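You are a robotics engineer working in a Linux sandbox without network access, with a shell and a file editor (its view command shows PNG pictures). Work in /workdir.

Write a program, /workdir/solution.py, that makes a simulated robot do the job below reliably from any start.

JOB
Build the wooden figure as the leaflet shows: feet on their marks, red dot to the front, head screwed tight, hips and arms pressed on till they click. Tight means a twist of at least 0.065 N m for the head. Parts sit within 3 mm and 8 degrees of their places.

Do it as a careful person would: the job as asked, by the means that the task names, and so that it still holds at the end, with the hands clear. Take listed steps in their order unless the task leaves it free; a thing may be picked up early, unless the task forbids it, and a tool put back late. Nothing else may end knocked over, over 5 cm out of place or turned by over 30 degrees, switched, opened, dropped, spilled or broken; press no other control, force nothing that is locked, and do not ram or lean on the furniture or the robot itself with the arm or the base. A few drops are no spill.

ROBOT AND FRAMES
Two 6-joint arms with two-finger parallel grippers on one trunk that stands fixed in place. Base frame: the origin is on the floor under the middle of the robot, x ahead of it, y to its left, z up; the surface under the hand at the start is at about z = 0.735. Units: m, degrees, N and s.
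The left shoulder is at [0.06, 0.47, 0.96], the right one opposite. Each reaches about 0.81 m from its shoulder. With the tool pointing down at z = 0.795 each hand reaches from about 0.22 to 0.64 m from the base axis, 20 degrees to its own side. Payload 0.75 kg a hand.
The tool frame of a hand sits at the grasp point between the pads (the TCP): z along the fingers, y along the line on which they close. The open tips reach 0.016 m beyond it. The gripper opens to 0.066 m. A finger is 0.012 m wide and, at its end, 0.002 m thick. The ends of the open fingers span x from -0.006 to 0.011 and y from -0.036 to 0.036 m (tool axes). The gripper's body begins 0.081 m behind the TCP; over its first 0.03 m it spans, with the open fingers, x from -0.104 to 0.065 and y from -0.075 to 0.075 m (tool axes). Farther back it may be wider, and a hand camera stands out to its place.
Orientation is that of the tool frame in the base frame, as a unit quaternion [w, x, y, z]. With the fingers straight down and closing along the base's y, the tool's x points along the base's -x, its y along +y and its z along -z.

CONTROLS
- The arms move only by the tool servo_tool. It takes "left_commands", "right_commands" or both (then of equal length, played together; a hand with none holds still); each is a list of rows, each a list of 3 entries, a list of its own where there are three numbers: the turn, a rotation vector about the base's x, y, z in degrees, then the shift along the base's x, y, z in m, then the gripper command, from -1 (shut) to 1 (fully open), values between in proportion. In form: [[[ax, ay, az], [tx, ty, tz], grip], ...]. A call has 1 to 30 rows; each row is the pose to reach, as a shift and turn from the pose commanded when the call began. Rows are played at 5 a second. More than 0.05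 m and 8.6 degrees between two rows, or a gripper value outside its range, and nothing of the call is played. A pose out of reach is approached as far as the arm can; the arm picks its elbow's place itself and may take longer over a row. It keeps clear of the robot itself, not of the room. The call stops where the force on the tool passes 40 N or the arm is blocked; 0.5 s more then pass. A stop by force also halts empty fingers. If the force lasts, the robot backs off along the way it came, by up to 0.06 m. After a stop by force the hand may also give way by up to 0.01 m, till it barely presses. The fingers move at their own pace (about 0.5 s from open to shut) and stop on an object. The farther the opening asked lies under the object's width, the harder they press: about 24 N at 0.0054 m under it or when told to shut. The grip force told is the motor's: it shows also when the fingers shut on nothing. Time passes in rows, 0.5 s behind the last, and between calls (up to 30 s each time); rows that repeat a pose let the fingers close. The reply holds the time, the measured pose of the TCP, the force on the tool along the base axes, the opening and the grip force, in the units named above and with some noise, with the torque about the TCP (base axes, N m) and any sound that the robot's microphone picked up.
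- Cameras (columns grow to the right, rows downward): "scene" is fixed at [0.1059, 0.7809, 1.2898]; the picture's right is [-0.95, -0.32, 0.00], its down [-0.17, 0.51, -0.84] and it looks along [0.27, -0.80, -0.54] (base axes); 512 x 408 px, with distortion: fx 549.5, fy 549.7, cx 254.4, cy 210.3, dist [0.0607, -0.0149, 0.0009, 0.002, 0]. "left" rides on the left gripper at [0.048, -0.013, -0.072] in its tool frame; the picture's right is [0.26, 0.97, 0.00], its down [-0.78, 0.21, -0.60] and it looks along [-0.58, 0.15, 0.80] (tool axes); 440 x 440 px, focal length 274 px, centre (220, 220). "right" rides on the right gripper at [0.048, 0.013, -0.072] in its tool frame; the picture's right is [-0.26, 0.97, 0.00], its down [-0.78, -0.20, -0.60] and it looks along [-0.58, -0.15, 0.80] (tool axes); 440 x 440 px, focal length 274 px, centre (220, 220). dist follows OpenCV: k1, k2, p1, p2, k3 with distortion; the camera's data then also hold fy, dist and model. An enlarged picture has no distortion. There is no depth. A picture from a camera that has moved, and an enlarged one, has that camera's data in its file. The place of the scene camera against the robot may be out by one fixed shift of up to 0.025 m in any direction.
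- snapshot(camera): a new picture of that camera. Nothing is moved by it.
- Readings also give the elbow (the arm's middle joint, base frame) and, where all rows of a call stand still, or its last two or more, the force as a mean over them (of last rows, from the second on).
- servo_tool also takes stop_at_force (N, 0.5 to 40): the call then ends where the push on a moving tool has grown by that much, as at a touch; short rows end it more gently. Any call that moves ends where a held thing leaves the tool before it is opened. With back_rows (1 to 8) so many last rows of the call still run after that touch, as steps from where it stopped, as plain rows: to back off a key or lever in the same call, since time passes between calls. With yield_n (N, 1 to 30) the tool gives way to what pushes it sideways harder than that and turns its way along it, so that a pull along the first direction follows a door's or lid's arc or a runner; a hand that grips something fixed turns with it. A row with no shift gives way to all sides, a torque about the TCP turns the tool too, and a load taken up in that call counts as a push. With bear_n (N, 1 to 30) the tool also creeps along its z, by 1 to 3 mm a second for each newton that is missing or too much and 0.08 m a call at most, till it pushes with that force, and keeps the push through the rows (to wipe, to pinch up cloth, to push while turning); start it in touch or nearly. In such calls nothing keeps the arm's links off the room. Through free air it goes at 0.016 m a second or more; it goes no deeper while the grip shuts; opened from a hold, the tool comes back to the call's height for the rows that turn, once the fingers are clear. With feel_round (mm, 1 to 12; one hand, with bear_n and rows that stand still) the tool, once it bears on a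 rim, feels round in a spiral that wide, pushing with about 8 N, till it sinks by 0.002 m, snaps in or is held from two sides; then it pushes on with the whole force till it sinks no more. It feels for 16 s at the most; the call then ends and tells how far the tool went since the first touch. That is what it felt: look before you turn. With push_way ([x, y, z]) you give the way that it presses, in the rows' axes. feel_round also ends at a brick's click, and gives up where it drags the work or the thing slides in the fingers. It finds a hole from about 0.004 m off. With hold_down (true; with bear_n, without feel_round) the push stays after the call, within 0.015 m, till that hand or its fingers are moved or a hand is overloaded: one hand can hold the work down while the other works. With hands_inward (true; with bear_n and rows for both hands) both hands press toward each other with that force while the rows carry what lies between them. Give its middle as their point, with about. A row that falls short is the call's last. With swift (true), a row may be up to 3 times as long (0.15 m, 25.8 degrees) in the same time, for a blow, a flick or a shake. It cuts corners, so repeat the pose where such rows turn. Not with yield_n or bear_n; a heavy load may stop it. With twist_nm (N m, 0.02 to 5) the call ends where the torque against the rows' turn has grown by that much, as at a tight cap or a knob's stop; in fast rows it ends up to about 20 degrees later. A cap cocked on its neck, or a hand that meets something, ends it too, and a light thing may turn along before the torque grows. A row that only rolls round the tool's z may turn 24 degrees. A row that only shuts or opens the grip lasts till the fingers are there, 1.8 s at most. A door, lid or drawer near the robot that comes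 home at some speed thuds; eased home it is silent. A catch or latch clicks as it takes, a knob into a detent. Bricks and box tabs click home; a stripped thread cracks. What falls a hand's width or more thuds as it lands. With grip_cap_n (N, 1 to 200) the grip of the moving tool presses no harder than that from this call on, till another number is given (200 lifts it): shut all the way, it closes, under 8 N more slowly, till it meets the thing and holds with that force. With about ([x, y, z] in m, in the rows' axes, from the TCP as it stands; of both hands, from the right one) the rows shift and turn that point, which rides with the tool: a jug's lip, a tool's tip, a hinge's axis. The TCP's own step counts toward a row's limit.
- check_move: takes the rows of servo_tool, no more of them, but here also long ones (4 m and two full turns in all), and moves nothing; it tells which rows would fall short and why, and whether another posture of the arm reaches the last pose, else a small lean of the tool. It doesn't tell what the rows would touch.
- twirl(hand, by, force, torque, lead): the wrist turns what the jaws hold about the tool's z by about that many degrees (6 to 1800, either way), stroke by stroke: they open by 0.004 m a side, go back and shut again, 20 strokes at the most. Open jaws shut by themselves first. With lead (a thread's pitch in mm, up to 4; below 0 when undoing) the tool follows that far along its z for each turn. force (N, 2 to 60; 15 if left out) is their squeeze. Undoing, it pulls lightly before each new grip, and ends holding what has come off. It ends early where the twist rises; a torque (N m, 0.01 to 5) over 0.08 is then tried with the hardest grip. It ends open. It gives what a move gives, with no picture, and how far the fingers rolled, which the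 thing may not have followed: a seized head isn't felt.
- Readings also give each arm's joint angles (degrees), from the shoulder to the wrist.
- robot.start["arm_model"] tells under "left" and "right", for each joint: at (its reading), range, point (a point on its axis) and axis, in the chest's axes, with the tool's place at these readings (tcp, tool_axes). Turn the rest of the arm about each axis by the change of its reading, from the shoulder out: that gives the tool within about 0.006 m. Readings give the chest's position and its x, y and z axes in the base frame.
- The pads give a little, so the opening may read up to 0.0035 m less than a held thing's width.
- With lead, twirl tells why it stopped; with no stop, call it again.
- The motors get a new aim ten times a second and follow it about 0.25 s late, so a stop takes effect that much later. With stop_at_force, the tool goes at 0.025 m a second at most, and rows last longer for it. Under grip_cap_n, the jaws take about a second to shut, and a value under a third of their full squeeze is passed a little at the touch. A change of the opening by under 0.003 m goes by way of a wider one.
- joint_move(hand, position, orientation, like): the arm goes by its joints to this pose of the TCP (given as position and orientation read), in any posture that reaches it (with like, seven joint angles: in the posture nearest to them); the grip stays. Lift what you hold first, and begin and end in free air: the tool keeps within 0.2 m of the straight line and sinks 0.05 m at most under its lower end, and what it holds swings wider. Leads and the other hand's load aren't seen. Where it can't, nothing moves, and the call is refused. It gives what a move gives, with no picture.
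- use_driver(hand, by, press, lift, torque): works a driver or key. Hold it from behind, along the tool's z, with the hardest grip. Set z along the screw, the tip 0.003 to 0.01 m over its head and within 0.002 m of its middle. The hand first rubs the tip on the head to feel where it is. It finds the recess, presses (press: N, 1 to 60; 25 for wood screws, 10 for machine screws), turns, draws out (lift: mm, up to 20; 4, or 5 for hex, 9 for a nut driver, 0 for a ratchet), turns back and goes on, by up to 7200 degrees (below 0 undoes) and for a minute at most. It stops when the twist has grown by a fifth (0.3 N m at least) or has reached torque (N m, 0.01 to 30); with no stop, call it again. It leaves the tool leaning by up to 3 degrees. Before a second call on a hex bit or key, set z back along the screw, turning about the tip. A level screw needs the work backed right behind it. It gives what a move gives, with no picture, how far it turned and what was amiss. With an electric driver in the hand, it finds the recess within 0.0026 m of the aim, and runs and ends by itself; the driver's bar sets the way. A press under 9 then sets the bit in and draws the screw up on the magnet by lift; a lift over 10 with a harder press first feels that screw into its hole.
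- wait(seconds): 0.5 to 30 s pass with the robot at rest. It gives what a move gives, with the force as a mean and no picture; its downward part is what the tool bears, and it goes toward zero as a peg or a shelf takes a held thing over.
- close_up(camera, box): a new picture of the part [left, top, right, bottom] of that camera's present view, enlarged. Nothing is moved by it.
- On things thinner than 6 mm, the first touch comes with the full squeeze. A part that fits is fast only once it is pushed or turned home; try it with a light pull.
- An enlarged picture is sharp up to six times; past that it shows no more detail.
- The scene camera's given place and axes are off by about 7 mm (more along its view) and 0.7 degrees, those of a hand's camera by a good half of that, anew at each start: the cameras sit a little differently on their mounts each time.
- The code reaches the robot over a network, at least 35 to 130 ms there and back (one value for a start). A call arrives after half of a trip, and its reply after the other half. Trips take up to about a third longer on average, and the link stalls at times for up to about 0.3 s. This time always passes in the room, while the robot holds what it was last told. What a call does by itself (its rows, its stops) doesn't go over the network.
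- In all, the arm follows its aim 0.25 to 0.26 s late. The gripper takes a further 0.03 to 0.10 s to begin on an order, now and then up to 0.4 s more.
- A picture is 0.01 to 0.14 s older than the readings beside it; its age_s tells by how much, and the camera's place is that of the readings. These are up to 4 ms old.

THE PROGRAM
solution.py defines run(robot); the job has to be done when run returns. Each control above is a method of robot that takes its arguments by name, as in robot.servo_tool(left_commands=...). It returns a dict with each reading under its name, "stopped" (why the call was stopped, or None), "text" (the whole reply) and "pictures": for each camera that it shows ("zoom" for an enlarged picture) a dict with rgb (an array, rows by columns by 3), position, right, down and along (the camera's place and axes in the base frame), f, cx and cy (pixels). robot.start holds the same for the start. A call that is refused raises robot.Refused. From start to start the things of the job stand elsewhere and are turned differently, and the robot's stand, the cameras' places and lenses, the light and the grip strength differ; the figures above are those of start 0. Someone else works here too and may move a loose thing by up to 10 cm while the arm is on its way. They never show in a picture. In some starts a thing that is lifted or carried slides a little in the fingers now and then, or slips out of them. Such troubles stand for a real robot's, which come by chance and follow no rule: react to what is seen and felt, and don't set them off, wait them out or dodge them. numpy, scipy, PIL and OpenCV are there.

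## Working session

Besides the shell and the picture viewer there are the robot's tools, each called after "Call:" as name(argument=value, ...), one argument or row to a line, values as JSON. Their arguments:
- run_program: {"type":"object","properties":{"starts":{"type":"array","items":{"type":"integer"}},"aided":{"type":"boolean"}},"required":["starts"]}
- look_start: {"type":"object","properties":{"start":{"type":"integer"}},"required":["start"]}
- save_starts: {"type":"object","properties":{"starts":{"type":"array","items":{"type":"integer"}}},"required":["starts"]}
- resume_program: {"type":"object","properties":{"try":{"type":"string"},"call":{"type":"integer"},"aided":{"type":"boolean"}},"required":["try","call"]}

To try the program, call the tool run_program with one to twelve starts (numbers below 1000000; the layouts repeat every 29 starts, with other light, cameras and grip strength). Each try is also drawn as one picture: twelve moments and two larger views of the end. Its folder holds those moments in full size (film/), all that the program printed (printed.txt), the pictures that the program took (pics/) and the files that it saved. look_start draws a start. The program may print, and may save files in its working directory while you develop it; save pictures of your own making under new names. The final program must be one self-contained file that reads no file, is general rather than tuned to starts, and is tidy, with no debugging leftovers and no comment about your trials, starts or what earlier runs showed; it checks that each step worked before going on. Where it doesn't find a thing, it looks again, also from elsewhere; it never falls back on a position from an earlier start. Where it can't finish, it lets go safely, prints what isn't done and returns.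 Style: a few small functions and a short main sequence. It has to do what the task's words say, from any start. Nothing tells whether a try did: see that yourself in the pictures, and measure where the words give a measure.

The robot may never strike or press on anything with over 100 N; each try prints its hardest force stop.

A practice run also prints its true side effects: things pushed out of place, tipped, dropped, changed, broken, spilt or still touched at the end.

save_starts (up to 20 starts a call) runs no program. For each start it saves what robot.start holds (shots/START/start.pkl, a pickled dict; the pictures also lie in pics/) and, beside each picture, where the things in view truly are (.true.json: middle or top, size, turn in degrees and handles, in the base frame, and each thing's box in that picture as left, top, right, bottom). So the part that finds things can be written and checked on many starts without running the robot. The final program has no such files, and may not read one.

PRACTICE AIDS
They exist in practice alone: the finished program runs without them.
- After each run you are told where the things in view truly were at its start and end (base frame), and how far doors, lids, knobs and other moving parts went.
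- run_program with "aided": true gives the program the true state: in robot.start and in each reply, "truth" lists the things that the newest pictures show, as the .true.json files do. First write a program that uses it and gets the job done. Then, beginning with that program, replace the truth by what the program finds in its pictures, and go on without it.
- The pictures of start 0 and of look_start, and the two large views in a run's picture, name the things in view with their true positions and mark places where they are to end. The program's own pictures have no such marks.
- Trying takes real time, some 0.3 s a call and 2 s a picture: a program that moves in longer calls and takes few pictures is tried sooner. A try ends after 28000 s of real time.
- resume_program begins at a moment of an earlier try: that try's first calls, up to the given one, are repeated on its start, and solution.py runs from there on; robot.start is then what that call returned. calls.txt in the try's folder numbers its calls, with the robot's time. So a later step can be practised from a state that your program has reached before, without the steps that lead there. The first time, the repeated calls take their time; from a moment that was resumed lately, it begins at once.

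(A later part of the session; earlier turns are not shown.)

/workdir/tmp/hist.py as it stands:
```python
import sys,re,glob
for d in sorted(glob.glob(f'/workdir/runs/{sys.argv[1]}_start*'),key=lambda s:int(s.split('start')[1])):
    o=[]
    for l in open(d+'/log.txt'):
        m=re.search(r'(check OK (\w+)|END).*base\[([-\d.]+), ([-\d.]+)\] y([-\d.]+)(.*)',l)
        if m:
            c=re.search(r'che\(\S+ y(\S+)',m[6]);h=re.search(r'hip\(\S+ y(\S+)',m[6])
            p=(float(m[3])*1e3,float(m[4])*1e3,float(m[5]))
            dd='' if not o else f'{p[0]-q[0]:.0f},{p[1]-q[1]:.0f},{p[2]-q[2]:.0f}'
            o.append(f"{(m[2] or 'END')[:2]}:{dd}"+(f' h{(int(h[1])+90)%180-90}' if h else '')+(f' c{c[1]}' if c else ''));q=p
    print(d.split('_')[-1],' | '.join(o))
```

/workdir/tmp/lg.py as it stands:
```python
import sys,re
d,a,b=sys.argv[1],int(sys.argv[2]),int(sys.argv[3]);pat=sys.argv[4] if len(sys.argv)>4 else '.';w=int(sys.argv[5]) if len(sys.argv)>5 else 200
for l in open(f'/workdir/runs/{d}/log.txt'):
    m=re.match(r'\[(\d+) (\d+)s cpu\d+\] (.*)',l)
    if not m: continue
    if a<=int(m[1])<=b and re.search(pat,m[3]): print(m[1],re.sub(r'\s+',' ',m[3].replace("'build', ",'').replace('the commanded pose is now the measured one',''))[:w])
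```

Call:
run_program(
  starts=[1,3,4,5,6,18,19,25],
  aided=true,
)

```text
start 1: the program ran to its end; ended at 1338 s after 1041 calls; force stops 0; side effects: none; picture: runs/023_start1/film.png
truly, at the start (base frame, m): figure base middle [0.361, 0.087, 0.807], turned -90.0 degrees; shin with foot middle [0.25, 0.01, 0.763], turned 39.0 degrees; thigh middle [0.498, 0.183, 0.744], turned -170.0 degrees; shin with foot middle [0.5, 0.044, 0.763], turned -58.0 degrees; thigh middle [0.244, 0.182, 0.763], turned 180.0 degrees; waist ball middle [0.515, -0.192, 0.742], turned 179.0 degrees; chest piece middle [0.463, -0.043, 0.768], turned 157.0 degrees; neck middle [0.465, 0.09, 0.74], turned -36.0 degrees; hips with spine middle [0.456, -0.18, 0.786], turned 180.0 degrees; head middle [0.424, -0.137, 0.764], turned -90.0 degrees; hanging arm middle [0.325, 0.236, 0.742], turned -158.0 degrees; waving arm middle [0.333, -0.082, 0.742], turned -96.0 degrees; leg parts board middle [0.46, 0.266, 0.751], turned -99.0 degrees; trunk parts board middle [0.46, -0.087, 0.749], turned -90.0 degrees; leaflet middle [0.679, 0.087, 0.868], turned -86.0 degrees; yellow t-shirt middle [0.452, 0.469, 0.761], its own corners (two of the hem, then the upper outer ends) [[0.47, 0.461, 0.736], [0.436, 0.519, 0.736], [0.414, 0.556, 0.74], [0.519, 0.396, 0.736]], the middle of its top edge [0.452, 0.584, 0.736], 24% lying open
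truly, at the end (base frame, m): figure base middle [0.366, 0.079, 0.807], turned -91.0 degrees; shin with foot middle [0.358, 0.092, 0.783], turned -90.0 degrees; thigh middle [0.366, 0.066, 0.839], turned -155.0 degrees; shin with foot middle [0.358, 0.066, 0.783], turned -92.0 degrees; thigh middle [0.366, 0.092, 0.839], turned -109.0 degrees; waist ball middle [0.366, 0.079, 0.902], turned 167.0 degrees; chest piece middle [0.366, 0.079, 0.93], turned -88.0 degrees; neck middle [0.365, 0.08, 0.957], turned -42.0 degrees; hips with spine middle [0.366, 0.079, 0.919], turned -88.0 degrees; head middle [0.366, 0.079, 0.979], turned -31.0 degrees; hanging arm middle [0.364, 0.127, 0.899], turned -88.0 degrees; waving arm middle [0.368, 0.008, 0.965], turned -89.0 degrees; yellow t-shirt middle [0.452, 0.469, 0.761], its own corners (two of the hem, then the upper outer ends) [[0.47, 0.461, 0.736], [0.436, 0.519, 0.736], [0.414, 0.556, 0.74], [0.519, 0.396, 0.736]], the middle of its top edge [0.452, 0.584, 0.736], 24% lying open; leg parts board middle [0.46, 0.267, 0.751], turned -99.0 degrees
Setback: the hanging arm does not go on
The figure is built.

start 3: the program ran to its end; ended at 995 s after 795 calls; force stops 0; side effects: none; picture: runs/023_start3/film.png
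truly, at the start (base frame, m): figure base middle [0.34, 0.122, 0.807], turned -89.0 degrees; shin with foot middle [0.346, 0.269, 0.775], turned -68.0 degrees; thigh middle [0.486, 0.194, 0.763], turned 43.0 degrees; shin with foot middle [0.42, 0.196, 0.743], turned -79.0 degrees; thigh middle [0.235, 0.144, 0.763], turned -87.0 degrees; waist ball middle [0.528, 0.01, 0.742], turned 128.0 degrees; chest piece middle [0.47, -0.104, 0.768], turned -19.0 degrees; hips with spine middle [0.456, 0.121, 0.786], turned -88.0 degrees; head middle [0.4, -0.103, 0.764], turned -86.0 degrees; hanging arm middle [0.263, 0.311, 0.742], turned -157.0 degrees; waving arm middle [0.258, -0.045, 0.742], turned -121.0 degrees; trunk parts board middle [0.433, -0.051, 0.749], turned -86.0 degrees; leg parts board middle [0.406, 0.298, 0.751], turned -80.0 degrees; yellow t-shirt middle [0.402, 0.519, 0.761], its own corners (two of the hem, then the upper outer ends) [[0.42, 0.511, 0.736], [0.386, 0.57, 0.736], [0.364, 0.606, 0.74], [0.468, 0.446, 0.736]], the middle of its top edge [0.402, 0.634, 0.736], 24% lying open; leaflet middle [0.642, 0.109, 0.868], turned -90.0 degrees
truly, at the end (base frame, m): figure base middle [0.304, 0.068, 0.807], turned -92.0 degrees; shin with foot middle [0.296, 0.081, 0.783], turned -92.0 degrees; thigh middle [0.304, 0.081, 0.839], turned -99.0 degrees; shin with foot middle [0.295, 0.056, 0.783], turned -93.0 degrees; thigh middle [0.303, 0.055, 0.839], turned -48.0 degrees; waist ball middle [0.304, 0.068, 0.902], turned 63.0 degrees; chest piece middle [0.304, 0.069, 0.93], turned -92.0 degrees; neck middle [0.303, 0.069, 0.957], turned -14.0 degrees; hips with spine middle [0.304, 0.068, 0.919], turned -92.0 degrees; head middle [0.304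, 0.068, 0.979], turned -136.0 degrees; hanging arm middle [0.304, 0.116, 0.899], turned -89.0 degrees; waving arm middle [0.302, -0.002, 0.965], turned -92.0 degrees; leg parts board middle [0.406, 0.298, 0.751], turned -80.0 degrees; yellow t-shirt middle [0.402, 0.519, 0.761], its own corners (two of the hem, then the upper outer ends) [[0.42, 0.511, 0.736], [0.386, 0.57, 0.736], [0.364, 0.606, 0.74], [0.468, 0.446, 0.736]], the middle of its top edge [0.402, 0.634, 0.736], 24% lying open
The figure is built.

start 4: the program ran to its end; ended at 1047 s after 793 calls; force stops 0; side effects: none; picture: runs/023_start4/film.png
truly, at the start (base frame, m): figure base middle [0.501, 0.085, 0.807], turned 88.0 degrees; shin with foot middle [0.569, 0.266, 0.743], turned 9.0 degrees; thigh middle [0.509, 0.337, 0.763], turned -115.0 degrees; shin with foot middle [0.292, 0.138, 0.763], turned 152.0 degrees; thigh middle [0.402, 0.047, 0.763], turned 162.0 degrees; waist ball middle [0.4, 0.129, 0.742], turned -10.0 degrees; chest piece middle [0.337, 0.051, 0.756], turned 81.0 degrees; neck middle [0.347, -0.161, 0.74], turned -40.0 degrees; hips with spine middle [0.511, -0.124, 0.798], turned -87.0 degrees; head middle [0.419, -0.127, 0.764], turned -170.0 degrees; hanging arm middle [0.308, 0.27, 0.742], turned -173.0 degrees; waving arm middle [0.323, -0.078, 0.742], turned -132.0 degrees; leg parts board middle [0.45, 0.231, 0.751], turned -88.0 degrees; yellow t-shirt middle [0.452, 0.469, 0.761], its own corners (two of the hem, then the upper outer ends) [[0.47, 0.461, 0.736], [0.436, 0.519, 0.736], [0.414, 0.556, 0.74], [0.519, 0.396, 0.736]], the middle of its top edge [0.452, 0.584, 0.736], 24% lying open; trunk parts board middle [0.469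, -0.084, 0.749], turned -87.0 degrees; leaflet middle [0.689, 0.047, 0.868], turned -89.0 degrees
truly, at the end (base frame, m): figure base middle [0.314, 0.034, 0.807], turned -103.0 degrees; shin with foot middle [0.303, 0.018, 0.783], turned -68.0 degrees; thigh middle [0.317, 0.046, 0.839], turned 68.0 degrees; shin with foot middle [0.309, 0.048, 0.783], turned -101.0 degrees; thigh middle [0.312, 0.021, 0.839], turned -50.0 degrees; waist ball middle [0.315, 0.034, 0.902], turned -80.0 degrees; chest piece middle [0.314, 0.034, 0.93], turned -102.0 degrees; neck middle [0.314, 0.034, 0.957], turned -105.0 degrees; hips with spine middle [0.314, 0.034, 0.919], turned -100.0 degrees; head middle [0.314, 0.034, 0.979], turned 169.0 degrees; hanging arm middle [0.323, 0.081, 0.899], turned -99.0 degrees; waving arm middle [0.3, -0.036, 0.965], turned -101.0 degrees; yellow t-shirt middle [0.452, 0.469, 0.761], its own corners (two of the hem, then the upper outer ends) [[0.47, 0.461, 0.736], [0.436, 0.519, 0.736], [0.414, 0.556, 0.74], [0.519, 0.396, 0.736]], the middle of its top edge [0.452, 0.584, 0.736], 24% lying open; leg parts board middle [0.45, 0.231, 0.751], turned -88.0 degrees
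The figure is built.

start 5: the program ran to its end; ended at 1677 s after 1204 calls; force stops 0; side effects: none; picture: runs/023_start5/film.png
truly, at the start (base frame, m): figure base middle [0.328, 0.137, 0.807], turned -87.0 degrees; shin with foot middle [0.53, 0.336, 0.763], turned -84.0 degrees; thigh middle [0.422, 0.366, 0.763], turned -146.0 degrees; shin with foot middle [0.284, 0.373, 0.763], turned -139.0 degrees; thigh middle [0.211, 0.162, 0.763], turned 65.0 degrees; waist ball middle [0.496, 0.126, 0.742], turned -118.0 degrees; chest piece middle [0.517, 0.029, 0.748], turned -90.0 degrees; neck middle [0.451, -0.139, 0.74], turned -98.0 degrees; hips with spine middle [0.512, -0.084, 0.791], turned -4.0 degrees; head middle [0.374, -0.087, 0.764], turned -90.0 degrees; hanging arm middle [0.27, 0.279, 0.742], turned -164.0 degrees; waving arm middle [0.275, -0.066, 0.742], turned -139.0 degrees; leg parts board middle [0.41, 0.285, 0.751], turned -90.0 degrees; yellow t-shirt middle [0.402, 0.519, 0.761], its own corners (two of the hem, then the upper outer ends) [[0.42, 0.511, 0.736], [0.386, 0.57, 0.736], [0.364, 0.606, 0.74], [0.468, 0.446, 0.736]], the middle of its top edge [0.402, 0.634, 0.736], 24% lying open; trunk parts board middle [0.41, -0.037, 0.749], turned -90.0 degrees; leaflet middle [0.643, 0.095, 0.868], turned -89.0 degrees
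truly, at the end (base frame, m): figure base middle [0.306, 0.096, 0.807], turned -91.0 degrees; shin with foot middle [0.297, 0.109, 0.783], turned -91.0 degrees; thigh middle [0.306, 0.109, 0.839], turned 84.0 degrees; shin with foot middle [0.297, 0.083, 0.783], turned -91.0 degrees; thigh middle [0.306, 0.083, 0.839], turned 159.0 degrees; waist ball middle [0.307, 0.096, 0.902], turned -119.0 degrees; chest piece middle [0.307, 0.096, 0.93], turned -90.0 degrees; neck middle [0.307, 0.097, 0.957], turned -168.0 degrees; hips with spine middle [0.306, 0.096, 0.919], turned 90.0 degrees; head middle [0.306, 0.096, 0.979], turned 108.0 degrees; hanging arm middle [0.307, 0.144, 0.899], turned -88.0 degrees; waving arm middle [0.306, 0.025, 0.965], turned -91.0 degrees; leg parts board middle [0.41, 0.285, 0.751], turned -90.0 degrees; yellow t-shirt middle [0.402, 0.519, 0.761], its own corners (two of the hem, then the upper outer ends) [[0.42, 0.511, 0.736], [0.386, 0.57, 0.736], [0.364, 0.606, 0.74], [0.468, 0.446, 0.736]], the middle of its top edge [0.402, 0.634, 0.736], 24% lying open
Setback: the left hand was stopped: stopped in row 8 (left hand): the held thing left the tool; the commanded pose is now the measured one
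Setback: the head does not rest as it was put down
Setback: the head is not where it was
Setback: there is no way to bring the waving arm to the figure
The figure is built.

start 6: the program ran to its end; ended at 1315 s after 971 calls; force stops 0; side effects: none; picture: runs/023_start6/film.png
truly, at the start (base frame, m): figure base middle [0.385, 0.085, 0.807], turned -90.0 degrees; shin with foot middle [0.266, 0.081, 0.763], turned 19.0 degrees; thigh middle [0.513, 0.043, 0.763], turned -20.0 degrees; shin with foot middle [0.406, 0.163, 0.754], turned -2.0 degrees; thigh middle [0.242, 0.144, 0.763], turned -151.0 degrees; waist ball middle [0.48, -0.135, 0.754], turned -100.0 degrees; chest piece middle [0.527, 0.108, 0.756], turned -162.0 degrees; neck middle [0.569, -0.066, 0.74], turned -91.0 degrees; hips with spine middle [0.304, -0.17, 0.786], turned 166.0 degrees; head middle [0.369, -0.155, 0.752], turned 9.0 degrees; hanging arm middle [0.319, 0.24, 0.742], turned 175.0 degrees; waving arm middle [0.323, -0.077, 0.742], turned -140.0 degrees; trunk parts board middle [0.468, -0.088, 0.749], turned -93.0 degrees; leg parts board middle [0.46, 0.261, 0.751], turned -87.0 degrees; yellow t-shirt middle [0.452, 0.469, 0.761], its own corners (two of the hem, then the upper outer ends) [[0.47, 0.461, 0.736], [0.436, 0.52, 0.736], [0.414, 0.556, 0.74], [0.518, 0.396, 0.736]], the middle of its top edge [0.452, 0.584, 0.736], 24% lying open; leaflet middle [0.689, 0.045, 0.868], turned -90.0 degrees
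truly, at the end (base frame, m): figure base middle [0.355, 0.057, 0.807], turned -91.0 degrees; shin with foot middle [0.346, 0.07, 0.783], turned -86.0 degrees; thigh middle [0.355, 0.044, 0.839], turned -93.0 degrees; shin with foot middle [0.346, 0.045, 0.783], turned -94.0 degrees; thigh middle [0.355, 0.07, 0.839], turned -18.0 degrees; waist ball middle [0.355, 0.058, 0.902], turned -35.0 degrees; chest piece middle [0.354, 0.058, 0.93], turned -90.0 degrees; neck middle [0.355, 0.058, 0.957], turned -119.0 degrees; hips with spine middle [0.355, 0.057, 0.919], turned 90.0 degrees; head middle [0.355, 0.057, 0.979], turned -25.0 degrees; hanging arm middle [0.354, 0.105, 0.899], turned -88.0 degrees; waving arm middle [0.354, -0.013, 0.965], turned -90.0 degrees; yellow t-shirt middle [0.452, 0.469, 0.761], its own corners (two of the hem, then the upper outer ends) [[0.47, 0.461, 0.736], [0.436, 0.52, 0.736], [0.414, 0.556, 0.74], [0.518, 0.396, 0.736]], the middle of its top edge [0.452, 0.584, 0.736], 24% lying open; leg parts board middle [0.46, 0.261, 0.751], turned -87.0 degrees
Setback: the shin is not in the fingers as it should be
The figure is built.

start 18: the program ran to its end; ended at 1457 s after 1102 calls; force stops 0; side effects: none; picture: runs/023_start18/film.png
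truly, at the start (base frame, m): figure base middle [0.469, 0.085, 0.807], turned -169.0 degrees; shin with foot middle [0.262, 0.084, 0.763], turned -131.0 degrees; thigh middle [0.416, 0.303, 0.763], turned -119.0 degrees; shin with foot middle [0.541, 0.284, 0.763], turned -56.0 degrees; thigh middle [0.474, 0.201, 0.775], turned -112.0 degrees; waist ball middle [0.265, 0.032, 0.742], turned 130.0 degrees; chest piece middle [0.483, -0.044, 0.768], turned -9.0 degrees; neck middle [0.354, 0.112, 0.74], turned -148.0 degrees; hips with spine middle [0.586, -0.116, 0.781], turned 73.0 degrees; head middle [0.441, -0.102, 0.764], turned 28.0 degrees; hanging arm middle [0.304, 0.205, 0.742], turned 171.0 degrees; waving arm middle [0.291, -0.096, 0.742], turned -117.0 degrees; leg parts board middle [0.452, 0.227, 0.751], turned -92.0 degrees; yellow t-shirt middle [0.452, 0.469, 0.761], its own corners (two of the hem, then the upper outer ends) [[0.47, 0.461, 0.736], [0.436, 0.52, 0.736], [0.414, 0.556, 0.74], [0.518, 0.396, 0.736]], the middle of its top edge [0.452, 0.584, 0.736], 24% lying open; trunk parts board middle [0.46, -0.087, 0.749], turned -90.0 degrees; leaflet middle [0.679, 0.021, 0.868], turned -90.0 degrees
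truly, at the end (base frame, m): figure base middle [0.352, 0.061, 0.807], turned -88.0 degrees; shin with foot middle [0.343, 0.049, 0.783], turned -90.0 degrees; thigh middle [0.351, 0.074, 0.839], turned 87.0 degrees; shin with foot middle [0.342, 0.074, 0.783], turned -90.0 degrees; thigh middle [0.352, 0.048, 0.839], turned 161.0 degrees; waist ball middle [0.352, 0.062, 0.902], turned 85.0 degrees; chest piece middle [0.352, 0.061, 0.93], turned -86.0 degrees; neck middle [0.352, 0.062, 0.957], turned 19.0 degrees; hips with spine middle [0.352, 0.061, 0.919], turned 94.0 degrees; head middle [0.352, 0.061, 0.979], turned 27.0 degrees; hanging arm middle [0.349, 0.109, 0.899], turned -89.0 degrees; waving arm middle [0.355, -0.01, 0.965], turned -89.0 degrees; yellow t-shirt middle [0.452, 0.469, 0.761], its own corners (two of the hem, then the upper outer ends) [[0.47, 0.461, 0.736], [0.436, 0.52, 0.736], [0.414, 0.556, 0.74], [0.518, 0.396, 0.736]], the middle of its top edge [0.452, 0.584, 0.736], 24% lying open; leg parts board middle [0.452, 0.227, 0.751], turned -92.0 degrees
Setback: the fingers did not get hold of the hips
Setback: the head is not where it was
Setback: there is no way to bring the waving arm to the figure
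The figure is built.

start 19: the program ran to its end; ended at 920 s after 696 calls; force stops 0; side effects: none; picture: runs/023_start19/film.png
truly, at the start (base frame, m): figure base middle [0.385, -0.015, 0.807], turned -90.0 degrees; shin with foot middle [0.45, 0.06, 0.743], turned 52.0 degrees; thigh middle [0.265, -0.014, 0.763], turned 70.0 degrees; shin with foot middle [0.38, 0.07, 0.743], turned 41.0 degrees; thigh middle [0.384, 0.239, 0.763], turned 176.0 degrees; waist ball middle [0.506, -0.151, 0.754], turned 173.0 degrees; chest piece middle [0.512, 0.025, 0.756], turned -103.0 degrees; neck middle [0.43, -0.293, 0.74], turned -61.0 degrees; hips with spine middle [0.555, -0.051, 0.786], turned -172.0 degrees; head middle [0.435, -0.236, 0.764], turned -86.0 degrees; hanging arm middle [0.299, 0.14, 0.742], turned -155.0 degrees; waving arm middle [0.309, -0.206, 0.742], turned -122.0 degrees; trunk parts board middle [0.467, -0.184, 0.749], turned -86.0 degrees; leg parts board middle [0.458, 0.154, 0.751], turned -84.0 degrees
truly, at the end (base frame, m): figure base middle [0.342, -0.053, 0.807], turned -88.0 degrees; shin with foot middle [0.333, -0.066, 0.783], turned -91.0 degrees; thigh middle [0.342, -0.04, 0.839], turned 42.0 degrees; shin with foot middle [0.332, -0.04, 0.783], turned -90.0 degrees; thigh middle [0.343, -0.066, 0.839], turned 36.0 degrees; waist ball middle [0.342, -0.054, 0.902], turned -117.0 degrees; chest piece middle [0.342, -0.054, 0.93], turned -88.0 degrees; neck middle [0.342, -0.054, 0.957], turned -151.0 degrees; hips with spine middle [0.342, -0.053, 0.919], turned -89.0 degrees; head middle [0.342, -0.053, 0.979], turned -12.0 degrees; hanging arm middle [0.34, -0.006, 0.899], turned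 -86.0 degrees; waving arm middle [0.345, -0.124, 0.965], turned -88.0 degrees; yellow t-shirt middle [0.452, 0.369, 0.761], its own corners (two of the hem, then the upper outer ends) [[0.47, 0.361, 0.736], [0.436, 0.419, 0.736], [0.414, 0.456, 0.74], [0.519, 0.296, 0.736]], the middle of its top edge [0.452, 0.484, 0.736], 24% lying open; trunk parts board middle [0.466, -0.184, 0.749], turned -86.0 degrees; leg parts board middle [0.458, 0.154, 0.751], turned -84.0 degrees
The figure is built.

start 25: the program ran to its end; ended at 1040 s after 787 calls; force stops 0; side effects: none; picture: runs/023_start25/film.png
truly, at the start (base frame, m): figure base middle [0.361, 0.029, 0.807], turned -1.0 degrees; shin with foot middle [0.481, 0.095, 0.763], turned -84.0 degrees; thigh middle [0.551, 0.209, 0.763], turned -17.0 degrees; shin with foot middle [0.47, 0.047, 0.763], turned 27.0 degrees; thigh middle [0.47, 0.153, 0.775], turned 60.0 degrees; waist ball middle [0.237, -0.017, 0.742], turned -94.0 degrees; chest piece middle [0.525, -0.07, 0.768], turned -36.0 degrees; neck middle [0.554, -0.215, 0.74], turned -178.0 degrees; hips with spine middle [0.359, -0.22, 0.786], turned 133.0 degrees; head middle [0.434, -0.143, 0.764], turned 46.0 degrees; hanging arm middle [0.314, 0.199, 0.742], turned -151.0 degrees; waving arm middle [0.302, -0.108, 0.742], turned -113.0 degrees; leg parts board middle [0.453, 0.195, 0.751], turned -85.0 degrees; trunk parts board middle [0.46, -0.137, 0.749], turned -90.0 degrees; leaflet middle [0.7, -0.005, 0.868], turned -90.0 degrees; yellow t-shirt middle [0.452, 0.419, 0.761], its own corners (two of the hem, then the upper outer ends) [[0.47, 0.411, 0.736], [0.436, 0.469, 0.736], [0.414, 0.506, 0.74],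 [0.519, 0.346, 0.736]], the middle of its top edge [0.452, 0.534, 0.736], 24% lying open
truly, at the end (base frame, m): figure base middle [0.337, 0.045, 0.807], turned -91.0 degrees; shin with foot middle [0.327, 0.032, 0.783], turned -92.0 degrees; thigh middle [0.336, 0.032, 0.839], turned 143.0 degrees; shin with foot middle [0.328, 0.058, 0.783], turned -91.0 degrees; thigh middle [0.337, 0.058, 0.839], turned -9.0 degrees; waist ball middle [0.337, 0.045, 0.902], turned -4.0 degrees; chest piece middle [0.337, 0.045, 0.93], turned -91.0 degrees; neck middle [0.337, 0.045, 0.957], turned -131.0 degrees; hips with spine middle [0.337, 0.045, 0.919], turned -91.0 degrees; head middle [0.337, 0.045, 0.979], turned 37.0 degrees; hanging arm middle [0.337, 0.093, 0.899], turned -87.0 degrees; waving arm middle [0.337, -0.026, 0.965], turned -89.0 degrees; yellow t-shirt middle [0.452, 0.419, 0.761], its own corners (two of the hem, then the upper outer ends) [[0.47, 0.411, 0.736], [0.436, 0.469, 0.736], [0.414, 0.506, 0.74], [0.519, 0.346, 0.736]], the middle of its top edge [0.452, 0.534, 0.736], 24% lying open; leg parts board middle [0.453, 0.195, 0.751], turned -85.0 degrees; trunk parts board middle [0.46, -0.137, 0.749], turned -90.0 degrees
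The figure is built.
```

```bash
cd /workdir; python3 tmp/hist.py 023; for s in 4 6; do echo == $s; python3 tmp/lg.py 023_start$s 0 9999 'check|TROUBLE|toe_sh|HANDOVER|best_of (shin|thigh)|refind shin' 190 | sed -E 's/miss \[[^]]*\]//' | head -24; done
```

```text
start1 sh: | sh:1,-2,2 | th:0,0,0 | th:1,-1,0 | hi:0,-1,1 h2 | wa:0,0,0 h2 | ch:0,0,0 h2 c0 | ne:0,0,0 h2 c0 | he:1,-4,-2 h3 c3 | ha:0,0,0 h3 c3 | wa:0,0,0 h3 c3 | EN:0,0,0 h3 c3
start3 sh: | sh:0,0,0 | th:0,0,0 | th:0,-1,0 | hi:0,0,0 h1 | wa:0,0,0 h1 | ch:0,0,0 h1 c0 | ne:0,0,0 h1 c-2 | he:3,-4,-1 h0 c0 | ha:0,0,0 h0 c0 | wa:0,0,0 h0 c0 | EN:0,0,0 h0 c0
start4 sh: | sh:1,1,0 | th:0,0,0 | th:0,0,0 | hi:0,0,0 h3 | wa:0,0,0 h3 | ch:0,0,0 h3 c0 | ne:0,0,0 h3 c1 | he:2,-4,-2 h2 c1 | ha:0,0,0 h3 c1 | wa:0,0,0 h3 c1 | EN:0,0,0 h3 c1
start5 sh: | sh:0,-1,0 | th:1,0,0 | th:0,0,0 | hi:0,0,0 h1 | wa:0,0,0 h1 | ch:0,0,0 h1 c1 | ne:0,0,0 h1 c1 | he:1,-3,-3 h1 c1 | ha:0,0,1 h1 c1 | wa:0,0,0 h1 c1 | EN:0,0,0 h1 c1
start6 sh: | sh:1,1,0 | th:3,-1,-3 | th:-1,-3,4 | hi:0,0,0 h1 | wa:0,0,0 h1 | ch:0,0,0 h1 c0 | ne:0,0,0 h1 c0 | he:1,0,-1 h2 c2 | ha:0,0,1 h1 c1 | wa:0,0,0 h1 c1 | EN:0,0,0 h1 c1
start18 sh: | sh:5,3,1 | th:0,0,0 | th:-1,-1,1 | hi:0,0,0 h2 | wa:0,0,0 h2 | ch:0,0,0 h2 c3 | ne:0,0,0 h2 c2 | he:0,-3,-2 h2 c2 | ha:0,0,0 h2 c3 | wa:1,-1,1 h2 c2 | EN:0,0,0 h2 c2
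start19 sh: | sh:1,0,0 | th:0,0,0 | th:0,0,1 | hi:0,0,0 h-1 | wa:0,0,0 h-1 | ch:0,0,0 h-1 c-1 | ne:0,0,0 h-1 c0 | he:1,-1,-1 h0 c1 | ha:0,0,1 h-1 c1 | wa:1,0,1 h-1 c0 | EN:0,0,0 h-1 c0
start25 sh: | sh:0,-1,0 | th:0,0,0 | th:0,0,0 | hi:0,0,0 h0 | wa:0,0,0 h0 | ch:0,0,0 h0 c0 | ne:0,0,0 h0 c0 | he:3,-3,-1 h0 c0 | ha:0,0,0 h0 c0 | wa:0,0,0 h0 c0 | EN:0,0,0 h0 c0
== 4
187 best_of shin left score 4.59 at [0.3 0.14 0.76] lean 10->10 goal [0.32 0.05 0.76]
190 refind shin 0.84 [ 0.05 0. 0.1 -0.13 1.01 -0.16]
192 refind shin 0.87 [ 0.04 -0.13 -1.13 -0.26 -0.03 0.1 ]
208 toe_shows [100, 100]
226 toe_shows [100, 100]
226 check OK shin  TRUE base[0.311, 0.037] y-101.0 shi(13,9,28 y1 t0)
226 best_of shin left score 9.41 at [0.57 0.27 0.75] lean 16->49 goal [ 0.28 -0.15 0.84] HANDOVER
232 refind shin 0.64 [ 0. 0.01 -0.17 0.7 -0.55 0.03]
234 refind shin 0.65 [ 0.01 -0.03 -0.07 0.1 0.44 0.14]
250 refind shin 0.28 [-0.18 0.17 1.08 0.32 -2.71 -3.49]
252 refind shin 0.25 [ 0.28 -0.16 -0.05 0.12 0.24 -0.28]
271 toe_shows [-27, 100]
293 toe_shows [33, 0]
293 check OK shin  TRUE base[0.312, 0.038] y-101.0 shi(-17,8,28 y35 t0) shi(13,9,28 y1 t0)
293 best_of thigh left score 4.65 at [0.52 0.34 0.76] lean 20->20 goal [0.32 0.05 0.81]
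336 check OK thigh  TRUE base[0.312, 0.038] y-101.0 shi(-18,8,28 y35 t0) thi(12,-1,84 y171 t0) shi(13,9,28 y1 t0)
336 best_of thigh left score 4.65 at [0.41 0.05 0.76] lean 20->20 goal [0.32 0.03 0.81]
381 check OK thigh  TRUE base[0.312, 0.038] y-101.0 shi(-18,8,28 y35 t0) thi(12,-1,84 y171 t0) shi(13,9,28 y1 t0) thi(-13,-1,84 y53 t0)
429 check OK hips  TRUE base[0.312, 0.038] y-101.0 shi(-18,8,28 y35 t0) thi(12,-1,84 y171 t0) shi(13,9,28 y1 t0) thi(-13,-1,84 y53 t0) hip(0,0,164 y3 t0)
466 check OK waist  TRUE base[0.312, 0.038] y-101.0 shi(-17,8,28 y35 t0) thi(12,-1,84 y171 t0) shi(13,9,28 y1 t0) thi(-13,-1,84 y53 t0) wai(0,0,147 y23 t0) hi
509 check OK chest  TRUE base[0.312, 0.038] y-101.0 shi(-17,8,28 y35 t0) thi(12,-1,84 y171 t0) shi(13,9,28 y1 t0) thi(-13,-1,84 y53 t0) wai(0,0,147 y23 t0) 
554 check OK neck  TRUE base[0.312, 0.038] y-101.0 shi(-17,8,28 y35 t0) thi(12,-1,84 y171 t0) shi(13,9,28 y1 t0) thi(-13,-1,84 y53 t0) wai(0,0,147 y23 t0) ch
676 check OK head  TRUE base[0.314, 0.034] y-103.0 shi(-18,8,28 y34 t0) thi(12,-0,84 y171 t0) shi(12,9,28 y1 t0) thi(-13,-0,84 y53 t0) wai(-1,-0,147 y23 t0
737 check OK hanging arm  TRUE base[0.314, 0.034] y-103.0 shi(-18,7,28 y35 t0) thi(12,-0,84 y171 t0) shi(13,8,28 y2 t0) thi(-13,-1,84 y53 t0) wai(0,-0,147 y
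== 6
281 best_of shin left score 4.62 at [0.27 0.08 0.76] lean 20->20 goal [0.35 0.07 0.76]
285 refind shin 0.69 [ 0.05 -0.03 0.39 0.17 -0.51 -0.06]
287 refind shin 0.72 [ 0.13 -0.05 0.09 -0.1 0.01 -0.16]
305 toe_shows [100, 100]
325 toe_shows [100, 17]
325 check OK shin  TRUE base[0.351, 0.06] y-92.0 shi(12,8,28 y3 t0)
325 best_of shin left score 9.24 at [0.4 0.17 0.76] lean -20->69 goal [ 0.45 -0.07 0.85] HANDOVER
331 refind shin 0.55 [ 0.04 0.01 -0.4 0.41 -0.36 0.04]
334 refind shin 0.52 [ 0.04 -0. 0.01 -0.22 0.08 0.01]
348 refind shin 0.59 [ 0.59 0.16 0.48 0.13 1.86 -0.75]
351 refind shin 0.64 [-0.22 0.44 0.23 -0.19 0.6 -0.4 ]
368 toe_shows [-100, 100]
368 TROUBLE the shin is not in the fingers as it should be ['carry_out', 'put_on', 'approach', 'watch'] TRUE base[0.351, 0.06] y-92.0 shi(12,8,28 y3 t0) shi(-22,-7,167 y125 t2)
444 best_of shin right score 4.63 at [ 0.26 -0.05 0.76] lean 20->20 goal [0.35 0.05 0.76]
449 refind shin 0.82 [ 0.04 0.01 -0.25 -0.2 0.32 -0.21]
452 refind shin 0.86 [ 0.01 -0.05 -0.39 0.13 0.26 0.02]
467 toe_shows [100, 100]
495 toe_shows [100, 100]
495 check OK shin  TRUE base[0.352, 0.061] y-92.0 shi(12,9,28 y4 t0) shi(-12,9,28 y-2 t0)
495 best_of thigh left score 4.65 at [0.25 0.14 0.76] lean 20->20 goal [0.36 0.07 0.81]
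540 check OK thigh  TRUE base[0.355, 0.06] y-95.0 shi(12,9,28 y4 t0) shi(-12,9,28 y-2 t0) thi(12,0,84 y73 t0)
540 best_of thigh left score 4.57 at [0.52 0.04 0.76] lean 30->30 goal [0.36 0.05 0.81]
579 check OK thigh  TRUE base[0.354, 0.057] y-91.0 shi(11,9,28 y5 t0) thi(-13,-0,84 y-2 t0) shi(-12,9,28 y-3 t0) thi(12,0,84 y74 t0)
620 check OK hips  TRUE base[0.354, 0.057] y-91.0 shi(11,9,28 y5 t0) thi(-13,-0,84 y-2 t0) shi(-12,9,28 y-3 t0) thi(12,0,84 y74 t0) hip(-0,0,164 y-179 t0)
```

```bash
cd /workdir; ls; wc -l src/*; cat build.py; cp -r src bak/ctx8_start
```

```text
__pycache__
bak
build.py
dev
dev0.py
kin.py
montage.py
pics
runs
shots
showlog.py
solution.py
src
start0
tmp
tools_truth.py
   142 src/a_geometry.py
   134 src/b_shapes.py
   249 src/c_vision.py
   172 src/d_hand.py
   237 src/e_world.py
   172 src/f_calibrate.py
   104 src/g_survey.py
   218 src/g_xidentify.py
   285 src/h_plan.py
   342 src/i_handle.py
    77 src/j_main.py
  2132 total
import glob,sys
src=''.join(open(f).read() for f in sorted(glob.glob('/workdir/src/*.py')))
if len(sys.argv)>1: src+='\n\n'+open('/workdir/dev/common.py').read()+'\n\n'+open(f'/workdir/dev/{sys.argv[1]}.py').read()
open('/workdir/solution.py','w').write(src);compile(src,'solution.py','exec');print(len(src.splitlines()),'lines')
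```

```bash
cd /workdir; cat src/j_main.py
```

```text
# ---------------------------------------------------------------- the job

def put_on(world, fitting):
    """Brings the part in the hand to its seat, makes it fast there, and lets go."""
    hand, name = fitting.hand, fitting.step.name
    if world.holds(name, fitting.thing.pose):
        fitting.watch()
    else:
        fitting.approach()
        fitting.engage()
    if name == "head":
        screw_on(world, hand)
    else:
        fitting.lower(0.003)
        fitting.close_look()
        if name in CLICKING:
            fitting.press()
        else:
            fitting.lower(-0.004)
    let_go(hand)
    if name == "head":
        let_go(hand.other)


def carry_out(world, hands, step):
    """Does one step of the leaflet, and sets the part right again till it passes the check."""
    for leeway in (3, 4, 6) if step.name == "chest" else (5.5, 5.5, 6.5):
        fitting = Fitting(world, fetch(world, hands, step), step)
        put_on(world, fitting)
        if fitting.check(rad(leeway)):
            world.clicks = fitting.hand.rig.clicks
            return world.finish(fitting.thing)
    raise Trouble(f"the {step.name} does not sit in its place")


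def clear_hands(world, hands):
    """Lets go of everything, and takes the hands out of the way."""
    empty_hands(world, hands)
    for hand in sorted(hands, key=lambda hand: -hand.tool[2, 3]):
        travel_home(world, hand)


def build(world, hands):
    """Looks over the table and does all the steps that are left."""
    if world.base is None:
        calibrate(world, hands)
    else:
        clear_hands(world, hands)
        inspect(world, hands)
    survey(world, hands)
    if not world.done and not any(world.holds(thing.name, thing.pose) for thing in world.loose):
        shift_base(world, hands)
    if missing_parts(world):
        survey(world, hands)
    for step in STEPS[len(world.done):]:
        carry_out(world, hands, step)


def keep_trying(task, world, hands):
    """Repeats a task after each setback till it is through, or till too many come without a step getting done."""
    world.setbacks = 0
    while world.setbacks < 8:
        try:
            return task(world, hands)
        except (Trouble, ValueError, IndexError) as trouble:
            print("Setback:", trouble)
            world.setbacks += 1


def run(robot):
    hands, world = Rig(robot).hands, World()
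    keep_trying(build, world, hands)
    keep_trying(clear_hands, world, hands)
    left = [step.name for step in STEPS[len(world.done):]]
    print("Not done: " + ", ".join(left) if left else "The figure is built.")
```

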